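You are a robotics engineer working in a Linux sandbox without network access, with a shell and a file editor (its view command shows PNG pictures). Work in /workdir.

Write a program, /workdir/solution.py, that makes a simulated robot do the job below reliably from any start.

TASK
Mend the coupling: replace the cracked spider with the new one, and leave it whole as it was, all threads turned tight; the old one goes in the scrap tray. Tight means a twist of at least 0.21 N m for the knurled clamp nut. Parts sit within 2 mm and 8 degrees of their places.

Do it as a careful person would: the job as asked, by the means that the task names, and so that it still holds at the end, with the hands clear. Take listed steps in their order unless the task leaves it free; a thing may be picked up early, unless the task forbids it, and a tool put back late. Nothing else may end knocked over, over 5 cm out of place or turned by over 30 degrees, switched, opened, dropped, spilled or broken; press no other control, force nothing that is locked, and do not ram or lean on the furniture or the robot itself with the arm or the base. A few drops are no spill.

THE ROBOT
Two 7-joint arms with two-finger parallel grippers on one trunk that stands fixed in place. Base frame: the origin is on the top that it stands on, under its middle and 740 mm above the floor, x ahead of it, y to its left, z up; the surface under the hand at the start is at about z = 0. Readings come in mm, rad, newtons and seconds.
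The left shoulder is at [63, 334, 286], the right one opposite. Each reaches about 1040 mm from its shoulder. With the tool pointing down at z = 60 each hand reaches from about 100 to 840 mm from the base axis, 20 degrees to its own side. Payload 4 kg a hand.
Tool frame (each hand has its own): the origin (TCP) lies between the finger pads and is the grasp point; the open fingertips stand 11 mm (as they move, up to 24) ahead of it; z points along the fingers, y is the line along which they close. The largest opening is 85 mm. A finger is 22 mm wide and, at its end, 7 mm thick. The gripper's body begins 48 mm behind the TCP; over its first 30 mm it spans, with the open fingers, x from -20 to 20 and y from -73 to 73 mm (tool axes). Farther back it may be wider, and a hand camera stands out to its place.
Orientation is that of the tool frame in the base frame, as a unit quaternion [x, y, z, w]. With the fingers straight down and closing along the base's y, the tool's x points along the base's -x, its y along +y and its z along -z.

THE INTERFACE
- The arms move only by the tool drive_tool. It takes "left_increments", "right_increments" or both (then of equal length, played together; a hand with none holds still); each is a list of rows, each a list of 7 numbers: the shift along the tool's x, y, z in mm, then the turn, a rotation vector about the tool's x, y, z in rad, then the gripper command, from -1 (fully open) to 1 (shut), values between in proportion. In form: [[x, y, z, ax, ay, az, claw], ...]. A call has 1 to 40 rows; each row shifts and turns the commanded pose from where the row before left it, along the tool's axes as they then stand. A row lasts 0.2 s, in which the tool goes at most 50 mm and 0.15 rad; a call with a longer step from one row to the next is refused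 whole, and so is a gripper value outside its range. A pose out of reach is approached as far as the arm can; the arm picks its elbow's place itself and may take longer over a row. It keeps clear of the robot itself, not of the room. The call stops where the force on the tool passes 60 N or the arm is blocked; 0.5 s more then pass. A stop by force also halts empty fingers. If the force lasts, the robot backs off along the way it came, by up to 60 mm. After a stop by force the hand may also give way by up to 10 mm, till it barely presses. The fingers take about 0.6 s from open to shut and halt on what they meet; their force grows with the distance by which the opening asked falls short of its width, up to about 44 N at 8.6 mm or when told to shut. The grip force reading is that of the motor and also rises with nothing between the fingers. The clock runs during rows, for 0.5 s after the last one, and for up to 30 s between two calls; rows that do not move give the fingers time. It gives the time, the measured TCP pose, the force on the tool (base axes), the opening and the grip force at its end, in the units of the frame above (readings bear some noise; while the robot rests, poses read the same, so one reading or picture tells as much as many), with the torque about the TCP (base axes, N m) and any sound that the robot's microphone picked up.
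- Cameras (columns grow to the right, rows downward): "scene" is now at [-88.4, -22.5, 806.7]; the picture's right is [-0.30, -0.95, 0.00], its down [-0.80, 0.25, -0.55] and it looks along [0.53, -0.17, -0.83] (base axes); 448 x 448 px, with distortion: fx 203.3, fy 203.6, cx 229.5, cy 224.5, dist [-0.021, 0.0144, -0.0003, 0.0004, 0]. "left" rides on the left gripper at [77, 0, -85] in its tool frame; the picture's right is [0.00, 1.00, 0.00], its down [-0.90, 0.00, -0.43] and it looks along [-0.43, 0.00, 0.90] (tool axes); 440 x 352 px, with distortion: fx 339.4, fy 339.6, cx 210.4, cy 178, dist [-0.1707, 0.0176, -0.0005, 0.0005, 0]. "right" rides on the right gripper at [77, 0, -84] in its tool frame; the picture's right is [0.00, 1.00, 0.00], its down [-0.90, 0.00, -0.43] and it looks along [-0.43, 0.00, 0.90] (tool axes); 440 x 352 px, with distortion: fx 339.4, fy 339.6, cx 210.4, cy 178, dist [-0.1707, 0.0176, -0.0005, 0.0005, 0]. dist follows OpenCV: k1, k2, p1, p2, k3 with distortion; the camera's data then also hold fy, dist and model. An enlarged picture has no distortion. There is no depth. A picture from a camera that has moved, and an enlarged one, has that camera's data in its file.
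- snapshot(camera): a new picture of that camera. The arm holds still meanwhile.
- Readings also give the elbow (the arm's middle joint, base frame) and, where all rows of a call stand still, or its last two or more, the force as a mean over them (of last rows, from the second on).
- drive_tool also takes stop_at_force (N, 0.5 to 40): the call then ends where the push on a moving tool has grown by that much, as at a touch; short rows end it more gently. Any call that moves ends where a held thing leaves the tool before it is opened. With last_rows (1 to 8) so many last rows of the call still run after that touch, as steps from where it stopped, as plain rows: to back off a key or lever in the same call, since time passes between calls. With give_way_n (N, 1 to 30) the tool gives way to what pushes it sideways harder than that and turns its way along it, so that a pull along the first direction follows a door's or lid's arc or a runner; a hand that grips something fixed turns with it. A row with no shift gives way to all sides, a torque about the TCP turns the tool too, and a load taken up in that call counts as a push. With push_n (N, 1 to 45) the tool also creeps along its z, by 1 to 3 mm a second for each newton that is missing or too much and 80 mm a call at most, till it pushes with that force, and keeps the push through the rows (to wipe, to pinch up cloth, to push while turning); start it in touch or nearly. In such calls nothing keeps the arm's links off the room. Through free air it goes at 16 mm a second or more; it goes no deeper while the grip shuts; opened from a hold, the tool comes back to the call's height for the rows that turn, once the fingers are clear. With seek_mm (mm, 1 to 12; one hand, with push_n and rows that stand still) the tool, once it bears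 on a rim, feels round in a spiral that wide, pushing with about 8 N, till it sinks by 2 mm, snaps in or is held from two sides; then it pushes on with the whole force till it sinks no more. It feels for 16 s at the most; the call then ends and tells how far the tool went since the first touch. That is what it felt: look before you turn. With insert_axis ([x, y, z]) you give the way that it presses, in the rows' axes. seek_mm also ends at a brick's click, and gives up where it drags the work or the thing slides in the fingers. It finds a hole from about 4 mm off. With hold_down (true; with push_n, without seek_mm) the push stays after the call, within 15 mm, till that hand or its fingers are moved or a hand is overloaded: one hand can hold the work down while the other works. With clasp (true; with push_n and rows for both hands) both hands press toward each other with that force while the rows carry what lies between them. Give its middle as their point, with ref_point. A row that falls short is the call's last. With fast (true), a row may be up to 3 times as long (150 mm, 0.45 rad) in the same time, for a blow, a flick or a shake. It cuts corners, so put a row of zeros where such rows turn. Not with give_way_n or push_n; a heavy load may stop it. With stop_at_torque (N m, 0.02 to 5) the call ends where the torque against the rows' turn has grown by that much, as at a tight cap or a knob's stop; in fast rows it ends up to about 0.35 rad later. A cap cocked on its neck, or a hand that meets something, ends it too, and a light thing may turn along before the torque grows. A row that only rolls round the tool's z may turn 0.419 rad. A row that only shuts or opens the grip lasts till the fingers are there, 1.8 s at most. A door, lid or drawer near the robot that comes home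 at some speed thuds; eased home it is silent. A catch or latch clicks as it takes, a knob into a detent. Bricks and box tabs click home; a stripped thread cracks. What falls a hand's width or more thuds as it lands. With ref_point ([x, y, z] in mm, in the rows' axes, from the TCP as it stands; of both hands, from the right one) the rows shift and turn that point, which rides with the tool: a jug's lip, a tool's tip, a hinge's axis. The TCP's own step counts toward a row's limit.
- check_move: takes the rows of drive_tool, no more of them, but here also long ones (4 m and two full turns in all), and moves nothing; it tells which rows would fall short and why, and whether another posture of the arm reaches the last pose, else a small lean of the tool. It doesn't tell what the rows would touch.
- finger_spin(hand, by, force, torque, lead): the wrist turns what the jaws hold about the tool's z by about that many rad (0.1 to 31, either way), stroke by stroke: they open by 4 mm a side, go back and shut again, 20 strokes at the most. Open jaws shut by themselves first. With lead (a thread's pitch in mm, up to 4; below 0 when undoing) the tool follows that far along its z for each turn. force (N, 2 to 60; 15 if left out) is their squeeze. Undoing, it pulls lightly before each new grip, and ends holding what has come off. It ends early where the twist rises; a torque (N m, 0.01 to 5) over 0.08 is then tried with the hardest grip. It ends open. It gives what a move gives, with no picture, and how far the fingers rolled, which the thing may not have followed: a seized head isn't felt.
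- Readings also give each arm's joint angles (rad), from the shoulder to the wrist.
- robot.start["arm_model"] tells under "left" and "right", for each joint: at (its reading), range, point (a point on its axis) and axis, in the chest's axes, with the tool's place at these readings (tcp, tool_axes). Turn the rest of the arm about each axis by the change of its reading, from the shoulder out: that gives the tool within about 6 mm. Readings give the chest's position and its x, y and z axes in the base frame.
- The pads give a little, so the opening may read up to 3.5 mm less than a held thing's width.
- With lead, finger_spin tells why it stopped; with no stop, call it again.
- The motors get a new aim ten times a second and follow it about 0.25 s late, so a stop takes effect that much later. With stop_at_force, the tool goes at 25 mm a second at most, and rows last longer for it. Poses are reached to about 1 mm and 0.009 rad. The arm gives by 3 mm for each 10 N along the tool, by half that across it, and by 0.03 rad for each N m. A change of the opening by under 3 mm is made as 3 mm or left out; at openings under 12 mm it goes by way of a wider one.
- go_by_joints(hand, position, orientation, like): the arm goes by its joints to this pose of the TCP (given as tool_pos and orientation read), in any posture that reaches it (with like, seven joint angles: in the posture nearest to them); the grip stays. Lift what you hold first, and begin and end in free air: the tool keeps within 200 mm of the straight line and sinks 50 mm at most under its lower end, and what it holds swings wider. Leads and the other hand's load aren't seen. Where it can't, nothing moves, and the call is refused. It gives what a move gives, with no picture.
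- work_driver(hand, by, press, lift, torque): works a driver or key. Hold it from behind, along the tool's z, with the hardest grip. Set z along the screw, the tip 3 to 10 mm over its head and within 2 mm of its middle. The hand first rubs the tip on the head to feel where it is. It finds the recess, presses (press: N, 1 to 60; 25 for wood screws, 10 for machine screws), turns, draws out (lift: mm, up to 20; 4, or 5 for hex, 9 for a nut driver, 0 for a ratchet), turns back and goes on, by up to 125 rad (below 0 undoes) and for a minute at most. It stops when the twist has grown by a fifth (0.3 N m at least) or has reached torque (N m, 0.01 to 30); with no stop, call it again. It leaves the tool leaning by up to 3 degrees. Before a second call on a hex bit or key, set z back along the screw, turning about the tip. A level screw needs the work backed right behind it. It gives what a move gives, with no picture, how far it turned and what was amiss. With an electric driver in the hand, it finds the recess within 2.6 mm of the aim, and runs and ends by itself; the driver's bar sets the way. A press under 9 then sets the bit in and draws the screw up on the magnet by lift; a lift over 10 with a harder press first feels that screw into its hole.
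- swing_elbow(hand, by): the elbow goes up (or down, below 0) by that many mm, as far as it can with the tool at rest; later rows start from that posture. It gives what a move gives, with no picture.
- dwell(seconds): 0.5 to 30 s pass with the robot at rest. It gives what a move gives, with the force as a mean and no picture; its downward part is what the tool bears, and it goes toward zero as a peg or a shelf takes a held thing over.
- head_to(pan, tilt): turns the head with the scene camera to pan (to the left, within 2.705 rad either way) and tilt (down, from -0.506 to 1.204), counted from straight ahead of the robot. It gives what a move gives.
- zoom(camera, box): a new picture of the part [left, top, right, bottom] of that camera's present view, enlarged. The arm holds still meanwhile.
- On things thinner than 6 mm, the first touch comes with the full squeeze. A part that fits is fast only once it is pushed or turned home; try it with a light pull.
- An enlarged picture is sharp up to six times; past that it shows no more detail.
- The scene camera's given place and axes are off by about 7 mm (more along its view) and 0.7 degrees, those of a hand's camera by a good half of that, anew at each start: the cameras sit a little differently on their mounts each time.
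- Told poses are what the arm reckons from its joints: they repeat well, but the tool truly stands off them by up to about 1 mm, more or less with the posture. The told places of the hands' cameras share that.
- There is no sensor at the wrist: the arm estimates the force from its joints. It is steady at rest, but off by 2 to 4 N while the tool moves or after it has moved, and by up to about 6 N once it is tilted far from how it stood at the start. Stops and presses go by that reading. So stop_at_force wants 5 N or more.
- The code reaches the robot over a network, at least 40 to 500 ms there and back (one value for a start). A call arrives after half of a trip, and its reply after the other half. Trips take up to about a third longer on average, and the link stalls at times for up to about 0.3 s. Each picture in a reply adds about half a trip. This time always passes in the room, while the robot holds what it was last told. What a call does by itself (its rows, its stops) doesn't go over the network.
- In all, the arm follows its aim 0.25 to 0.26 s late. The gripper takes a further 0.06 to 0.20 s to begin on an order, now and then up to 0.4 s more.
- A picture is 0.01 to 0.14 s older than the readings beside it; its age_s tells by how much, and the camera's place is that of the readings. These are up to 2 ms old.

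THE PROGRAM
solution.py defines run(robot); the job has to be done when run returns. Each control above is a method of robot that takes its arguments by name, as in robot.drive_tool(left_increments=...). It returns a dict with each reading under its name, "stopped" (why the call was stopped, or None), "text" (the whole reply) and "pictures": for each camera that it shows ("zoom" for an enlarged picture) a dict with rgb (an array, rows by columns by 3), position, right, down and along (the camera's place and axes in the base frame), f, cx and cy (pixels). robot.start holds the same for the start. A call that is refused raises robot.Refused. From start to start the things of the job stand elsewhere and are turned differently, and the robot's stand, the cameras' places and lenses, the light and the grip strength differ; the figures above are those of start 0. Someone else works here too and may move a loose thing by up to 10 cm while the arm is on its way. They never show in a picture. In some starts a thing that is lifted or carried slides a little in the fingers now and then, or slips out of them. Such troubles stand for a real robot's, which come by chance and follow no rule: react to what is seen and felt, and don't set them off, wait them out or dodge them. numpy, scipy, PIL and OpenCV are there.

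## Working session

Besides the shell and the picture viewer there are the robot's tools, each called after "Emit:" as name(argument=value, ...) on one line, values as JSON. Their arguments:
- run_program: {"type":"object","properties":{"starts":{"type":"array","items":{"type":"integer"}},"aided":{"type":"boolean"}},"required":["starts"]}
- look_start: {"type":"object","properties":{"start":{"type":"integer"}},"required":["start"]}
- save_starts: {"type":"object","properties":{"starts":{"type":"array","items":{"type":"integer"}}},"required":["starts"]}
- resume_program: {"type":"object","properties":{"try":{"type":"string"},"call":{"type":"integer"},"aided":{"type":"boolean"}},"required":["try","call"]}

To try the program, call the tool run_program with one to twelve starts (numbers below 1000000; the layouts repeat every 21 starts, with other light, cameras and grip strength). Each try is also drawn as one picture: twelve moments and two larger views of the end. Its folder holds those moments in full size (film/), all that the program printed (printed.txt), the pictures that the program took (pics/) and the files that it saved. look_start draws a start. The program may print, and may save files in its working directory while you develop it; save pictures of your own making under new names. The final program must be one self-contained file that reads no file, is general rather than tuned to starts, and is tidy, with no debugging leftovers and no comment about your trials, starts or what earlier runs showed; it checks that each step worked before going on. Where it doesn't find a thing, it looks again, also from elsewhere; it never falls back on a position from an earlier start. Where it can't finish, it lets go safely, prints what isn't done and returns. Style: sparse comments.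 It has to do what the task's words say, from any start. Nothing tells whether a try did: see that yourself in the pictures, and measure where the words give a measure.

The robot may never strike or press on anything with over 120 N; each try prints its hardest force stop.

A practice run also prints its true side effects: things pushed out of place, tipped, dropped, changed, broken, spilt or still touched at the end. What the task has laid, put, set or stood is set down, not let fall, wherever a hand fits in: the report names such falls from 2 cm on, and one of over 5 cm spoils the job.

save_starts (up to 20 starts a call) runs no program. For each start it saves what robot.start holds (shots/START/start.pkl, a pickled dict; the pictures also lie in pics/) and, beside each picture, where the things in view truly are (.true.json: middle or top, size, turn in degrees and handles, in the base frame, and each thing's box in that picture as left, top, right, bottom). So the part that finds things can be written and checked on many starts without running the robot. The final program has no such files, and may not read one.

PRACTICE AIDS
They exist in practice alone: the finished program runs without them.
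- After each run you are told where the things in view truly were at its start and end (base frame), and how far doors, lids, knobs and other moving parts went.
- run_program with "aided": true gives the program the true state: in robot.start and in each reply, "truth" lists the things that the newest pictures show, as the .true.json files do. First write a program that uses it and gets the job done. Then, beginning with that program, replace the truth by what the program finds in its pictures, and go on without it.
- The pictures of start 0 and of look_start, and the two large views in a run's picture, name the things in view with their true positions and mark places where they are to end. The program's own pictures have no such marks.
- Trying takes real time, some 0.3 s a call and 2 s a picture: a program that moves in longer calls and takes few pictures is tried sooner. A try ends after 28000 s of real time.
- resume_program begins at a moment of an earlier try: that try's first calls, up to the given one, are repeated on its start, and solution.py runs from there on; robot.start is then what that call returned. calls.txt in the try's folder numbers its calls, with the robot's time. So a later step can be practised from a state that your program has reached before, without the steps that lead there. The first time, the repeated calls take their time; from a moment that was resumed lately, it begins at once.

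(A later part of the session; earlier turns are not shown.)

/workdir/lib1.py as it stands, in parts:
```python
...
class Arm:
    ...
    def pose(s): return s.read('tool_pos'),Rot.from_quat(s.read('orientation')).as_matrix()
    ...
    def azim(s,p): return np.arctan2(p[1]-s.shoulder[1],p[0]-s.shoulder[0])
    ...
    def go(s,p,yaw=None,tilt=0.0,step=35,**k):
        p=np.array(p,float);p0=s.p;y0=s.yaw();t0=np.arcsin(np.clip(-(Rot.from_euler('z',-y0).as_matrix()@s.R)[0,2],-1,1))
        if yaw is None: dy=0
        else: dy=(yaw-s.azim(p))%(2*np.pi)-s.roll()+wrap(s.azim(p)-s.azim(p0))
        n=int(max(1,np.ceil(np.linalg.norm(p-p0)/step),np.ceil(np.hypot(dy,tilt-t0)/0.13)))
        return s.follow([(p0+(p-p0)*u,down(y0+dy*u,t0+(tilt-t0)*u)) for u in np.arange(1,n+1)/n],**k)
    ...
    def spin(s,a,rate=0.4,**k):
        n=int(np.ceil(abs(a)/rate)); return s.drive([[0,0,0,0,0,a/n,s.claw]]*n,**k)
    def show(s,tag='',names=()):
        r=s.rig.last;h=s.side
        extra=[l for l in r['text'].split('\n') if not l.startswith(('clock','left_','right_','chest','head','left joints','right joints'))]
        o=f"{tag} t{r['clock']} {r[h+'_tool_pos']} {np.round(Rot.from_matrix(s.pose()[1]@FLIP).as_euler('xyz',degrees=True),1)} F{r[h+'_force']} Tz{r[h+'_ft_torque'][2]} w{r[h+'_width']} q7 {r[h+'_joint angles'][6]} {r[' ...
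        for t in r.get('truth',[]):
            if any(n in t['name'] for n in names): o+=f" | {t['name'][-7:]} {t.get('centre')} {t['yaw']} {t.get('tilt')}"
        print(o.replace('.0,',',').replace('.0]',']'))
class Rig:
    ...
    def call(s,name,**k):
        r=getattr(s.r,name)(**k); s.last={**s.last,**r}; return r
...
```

View /tmp/m.png

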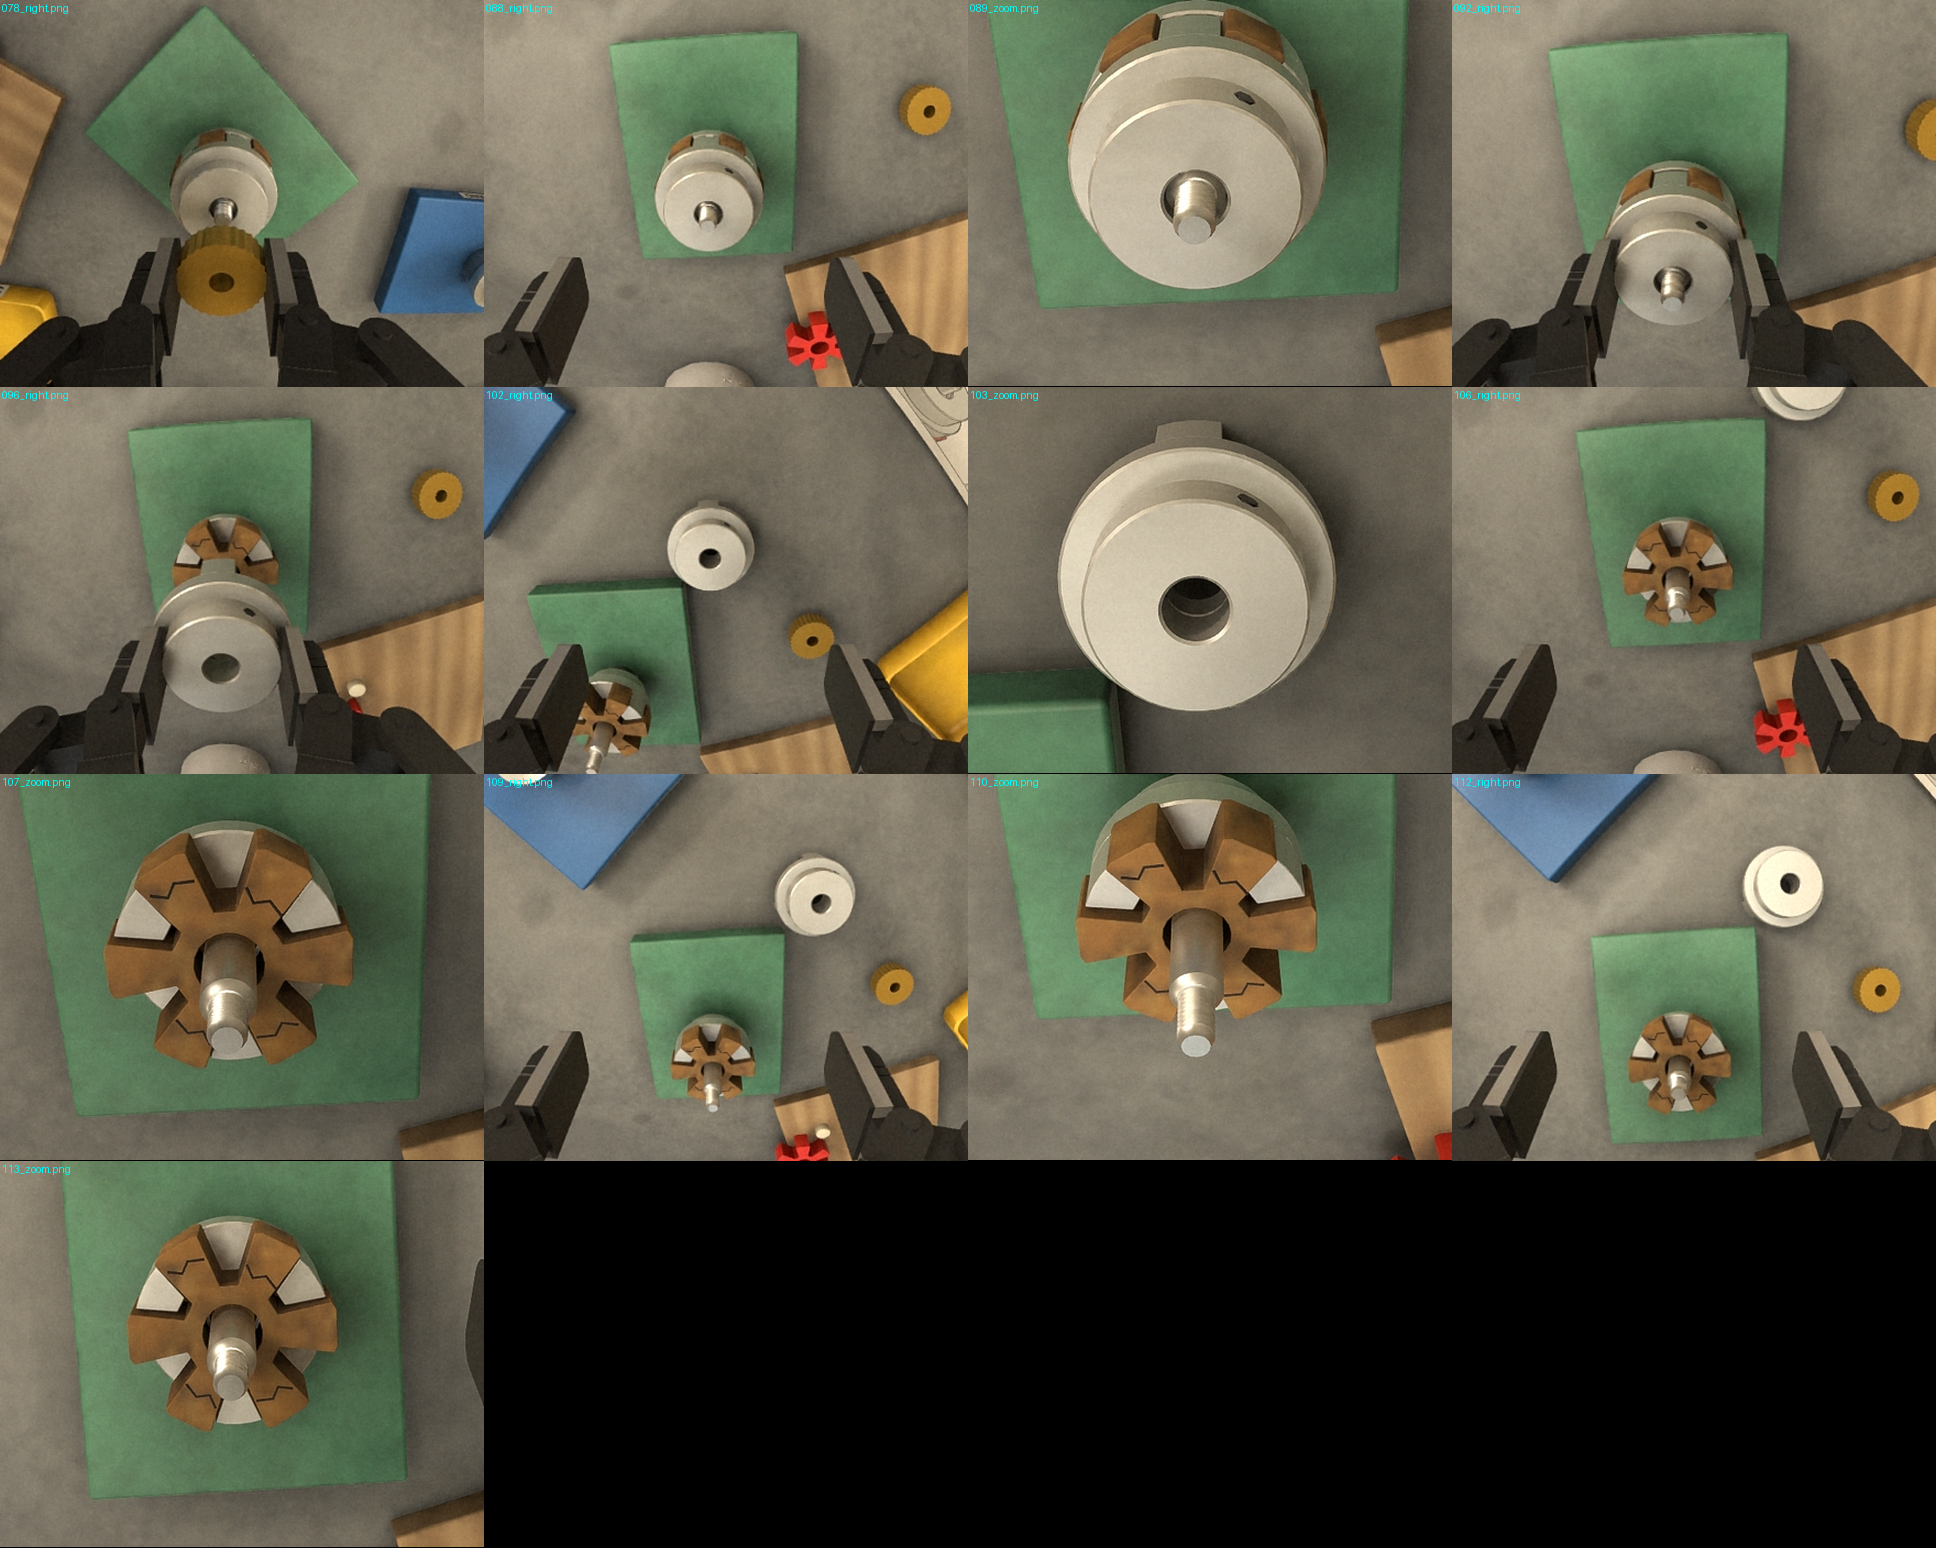

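```bash
cd /workdir; cat > dev.py <<'E'
import json,numpy as np,cv2
from PIL import Image
def load(path):
    path=path.replace('.png','')
    c=json.load(open(path+'.json')); c={k:(np.array(v) if isinstance(v,list) else v) for k,v in c.items()}
    c['rgb']=np.array(Image.open(path+'.png').convert('RGB')); return c
def proj(c,P):
    d=P-c['position']; z=d@c['along']; x=d@c['right']/z; y=d@c['down']/z
    if 'dist' in c:
        k1,k2,p1,p2,k3=c['dist']; r=x*x+y*y; s=1+k1*r+k2*r*r
        x,y=x*s+2*p1*x*y+p2*(r+2*x*x),y*s+p1*(r+2*y*y)+2*p2*x*y
    return np.stack([c['cx']+c['f']*x,c['cy']+c.get('fy',c['f'])*y],-1)
def rect(c,ctr,half,res,yaw=0):
    g=np.arange(-half,half,res); X,Y=np.meshgrid(g,-g); cs,sn=np.cos(yaw),np.sin(yaw)
    P=np.stack([ctr[0]+cs*X-sn*Y,ctr[1]+sn*X+cs*Y,0*X+ctr[2]],-1); uv=proj(c,P).astype(np.float32)
    return cv2.remap(c['rgb'],uv[...,0],uv[...,1],cv2.INTER_CUBIC)
def grid(im,half,res,step=5):
    im=im.copy()
    for t in np.arange(-30,31,step):
        k=int(round((t+half)/res)); col=(0,255,255) if t==0 else (0,120,255)
        im[k,::3]=col; im[::3,k]=col
    return im
E
python3 - <<'E'
import sys; sys.path.insert(0,'/workdir')
from dev import *
d='/workdir/runs/007_start0/pics/'
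a=grid(rect(load(d+'113_zoom'),(248,-153,70),35,0.08,np.radians(-133)),35,0.08)
b=grid(rect(load(d+'103_zoom'),(370,-130,35),35,0.08,np.radians(-72)),35,0.08)
c=grid(rect(load('/workdir/runs/002_start0/pics/009_zoom'),(248,-153,109),35,0.08,np.radians(-133)),35,0.08)
e=grid(rect(load('/workdir/runs/002_start0/pics/011_right'),(193,-332,28),35,0.08,np.radians(23)),35,0.08)
Image.fromarray(np.vstack([np.hstack([a,b]),np.hstack([c,e])])).save('/tmp/m.png')
E
```

```text
(no output)
```

View /tmp/m.png

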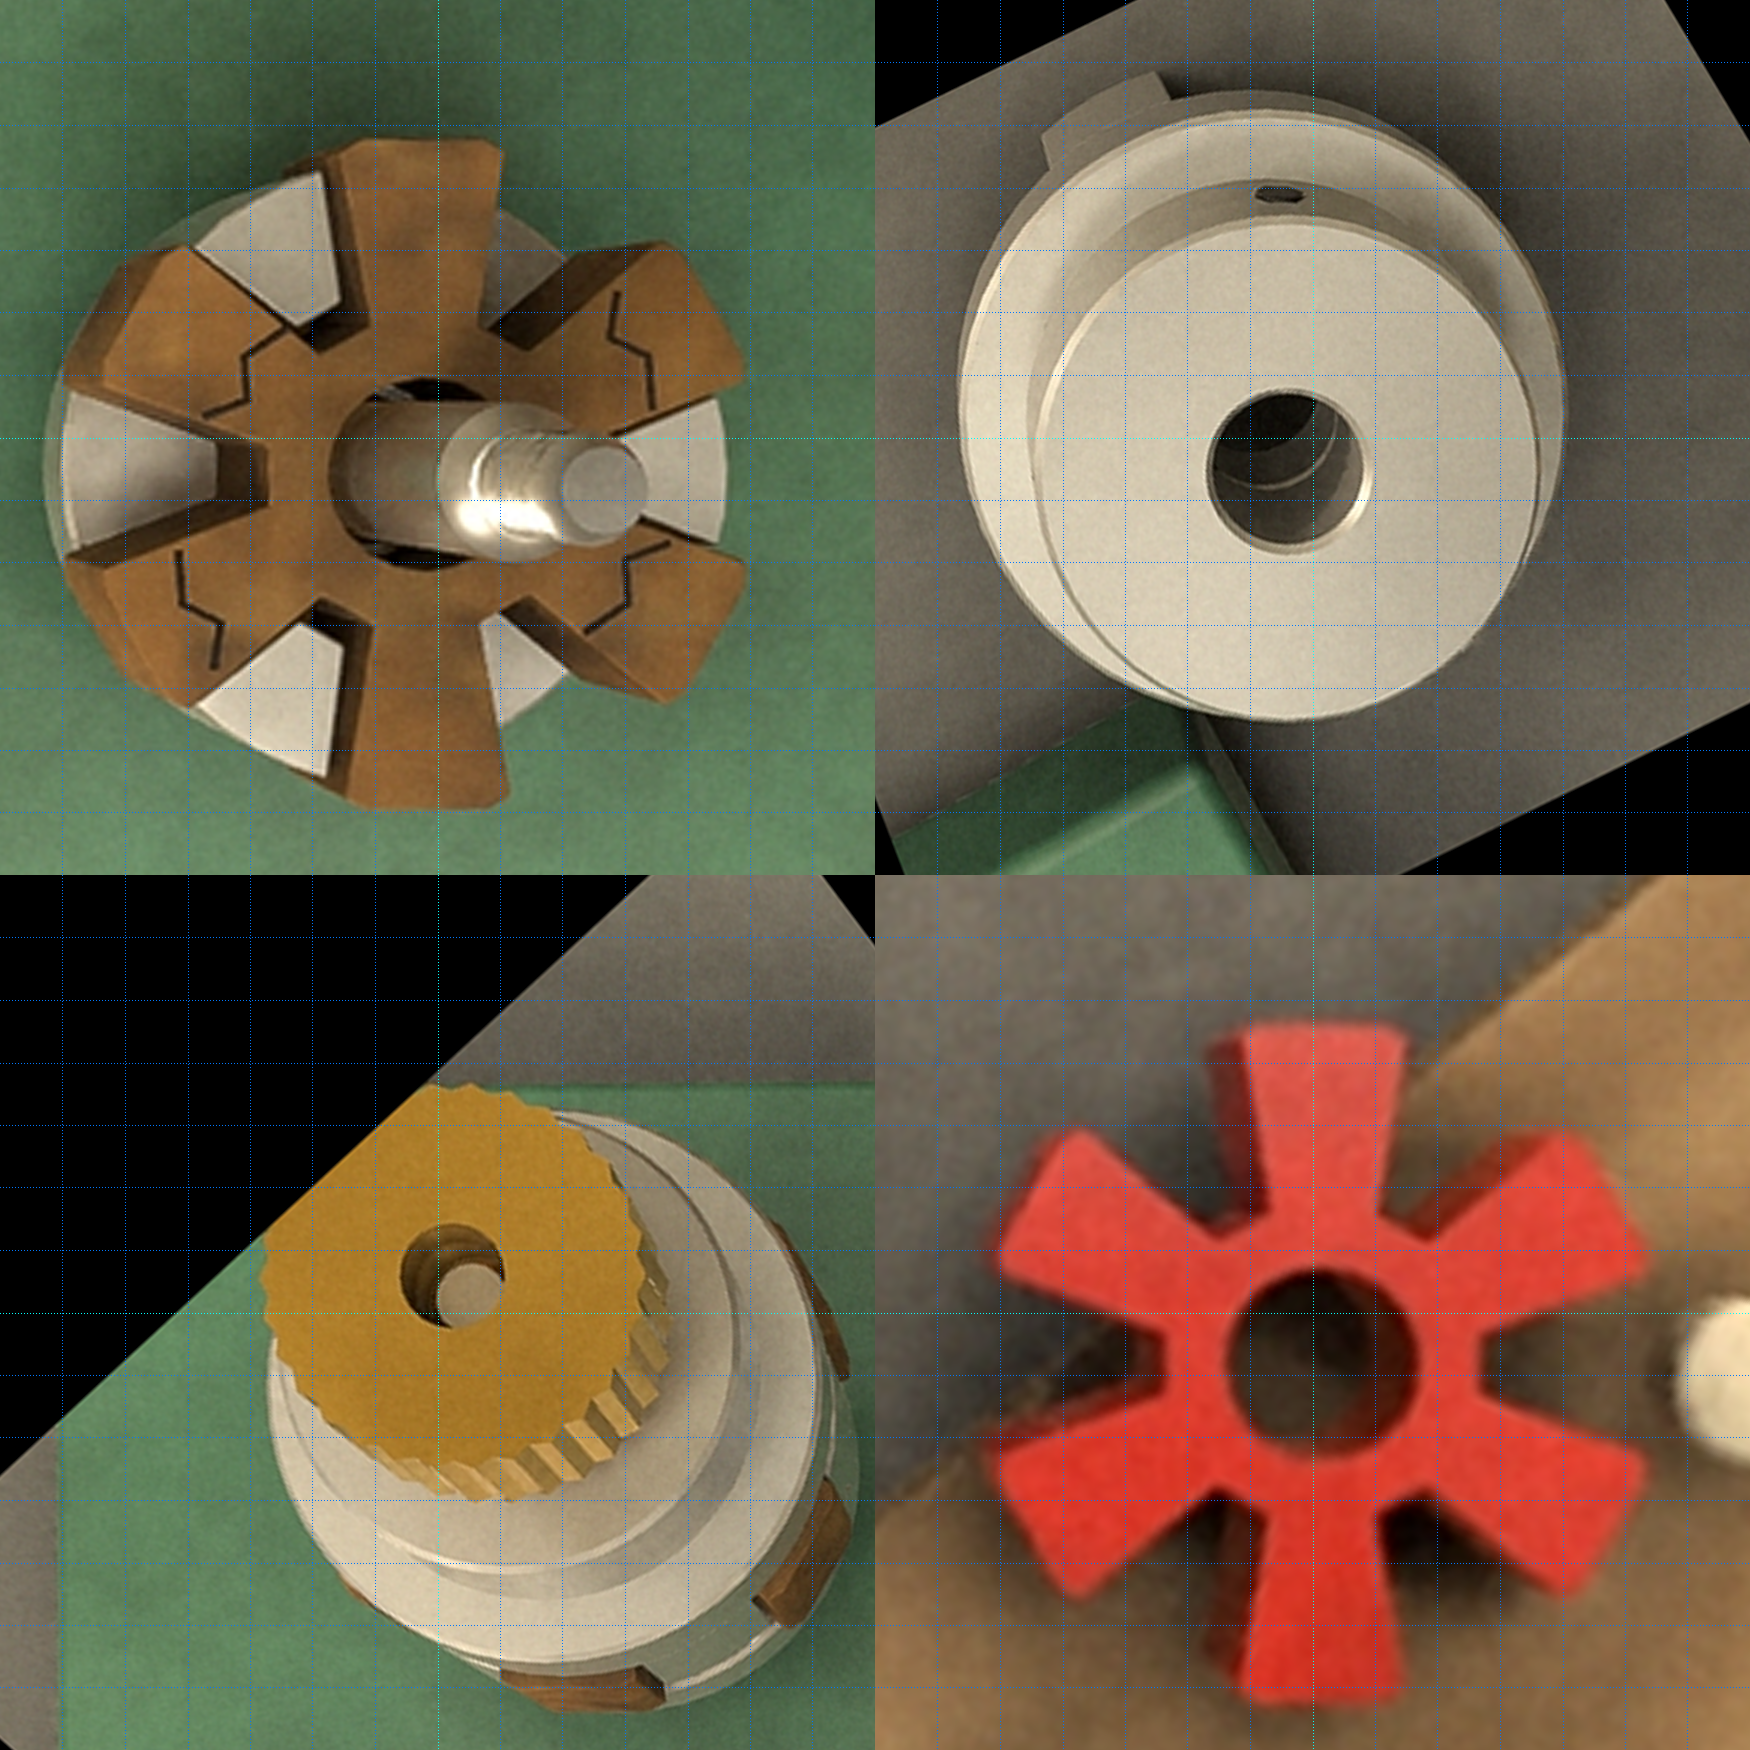

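```bash
mkdir -p /workdir/src; cd /workdir; cat > src/survey.py <<'E'
def look(g,A,P,half=45):
    R=A.pose()[1];p=A.pose()[0]
    d=R.T@(np.array(P)-p)-[77,0,-85]; z=d@[-.4305,0,.9026]
    u=215+339*d[1]/z; v=177+339*(d@[-.9026,0,-.4305])/z; h=339*half/z
    g.call('zoom',camera=A.side,box=[int(max(0,u-h*1.25)),int(max(0,v-h)),int(min(440,u+h*1.25)),int(min(352,v+h))])
def run(robot):
    g=Rig(robot)
    T={t['name']:t for t in robot.start['truth']}
    c=np.array(T['coupling stand']['centre'][:2]); sp=np.array(T['new spider']['centre']); tr=np.array(T['scrap tray']['centre'])
    print(T['new spider'])
    print(robot.check_move(left_increments=[[0,0,500,0,0,0,-1]]))
    for A,y in ((g.left,520),(g.right,-600)):
        A.go([380,y,330],A.azim([380,y])+1.0)
    g.call('snapshot',camera='scene')
    sc=g.last['pictures']['scene']
    def box(P):
        d=np.array(P)-sc['position'];z=d@sc['along'];u=sc['cx']+sc['f']*(d@sc['right'])/z;v=sc['cy']+sc['f']*(d@sc['down'])/z
        h=max(u.max()-u.min(),v.max()-v.min())/2;a=(u.max()+u.min())/2;b=(v.max()+v.min())/2
        return [int(max(0,a-h)),int(max(0,b-h)),int(min(448,a+h)),int(min(448,b+h))]
    g.call('zoom',camera='scene',box=box([[x,y,0] for x in (50,560) for y in (-580,300)]))
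    A=g.right if np.hypot(*(c-g.right.shoulder[:2]))>255 else g.left
    az=A.azim(c)
    A.go([*c,300],az+np.pi-2.3)
    A.go([*c,150],az+np.pi-2.3);look(g,A,[*c,95],40);A.show('v')
    for k in range(3):
        A.spin(-1.53);look(g,A,[*c,95],40);A.show('v')
    A.spin(1.53)
    A.go([*c,230]);look(g,A,[*c,95],40);g.call('snapshot',camera=A.side)
    print(g.last[A.side+'_joint angles'],g.last[A.side+'_elbow'])
    if A is g.left:
        A.go([380,400,330],A.azim([380,400])+np.pi); A=g.right
    r=np.hypot(*(sp[:2]-A.shoulder[:2])); tilt=np.arcsin(np.clip((265-r)/310,0,1))
    A.go([*sp[:2],200],A.azim(sp)+np.pi,-tilt)
    A.go([*sp[:2],100],A.azim(sp)+np.pi,-tilt);A.show('spider');look(g,A,sp,50);g.call('snapshot',camera=A.side)
    A.go([*tr[:2],170],A.azim(tr)+np.pi-1.5);g.call('snapshot',camera=A.side);A.show('tray')
E
cat lib1.py src/survey.py > solution.py
```

```text
(no output)
```

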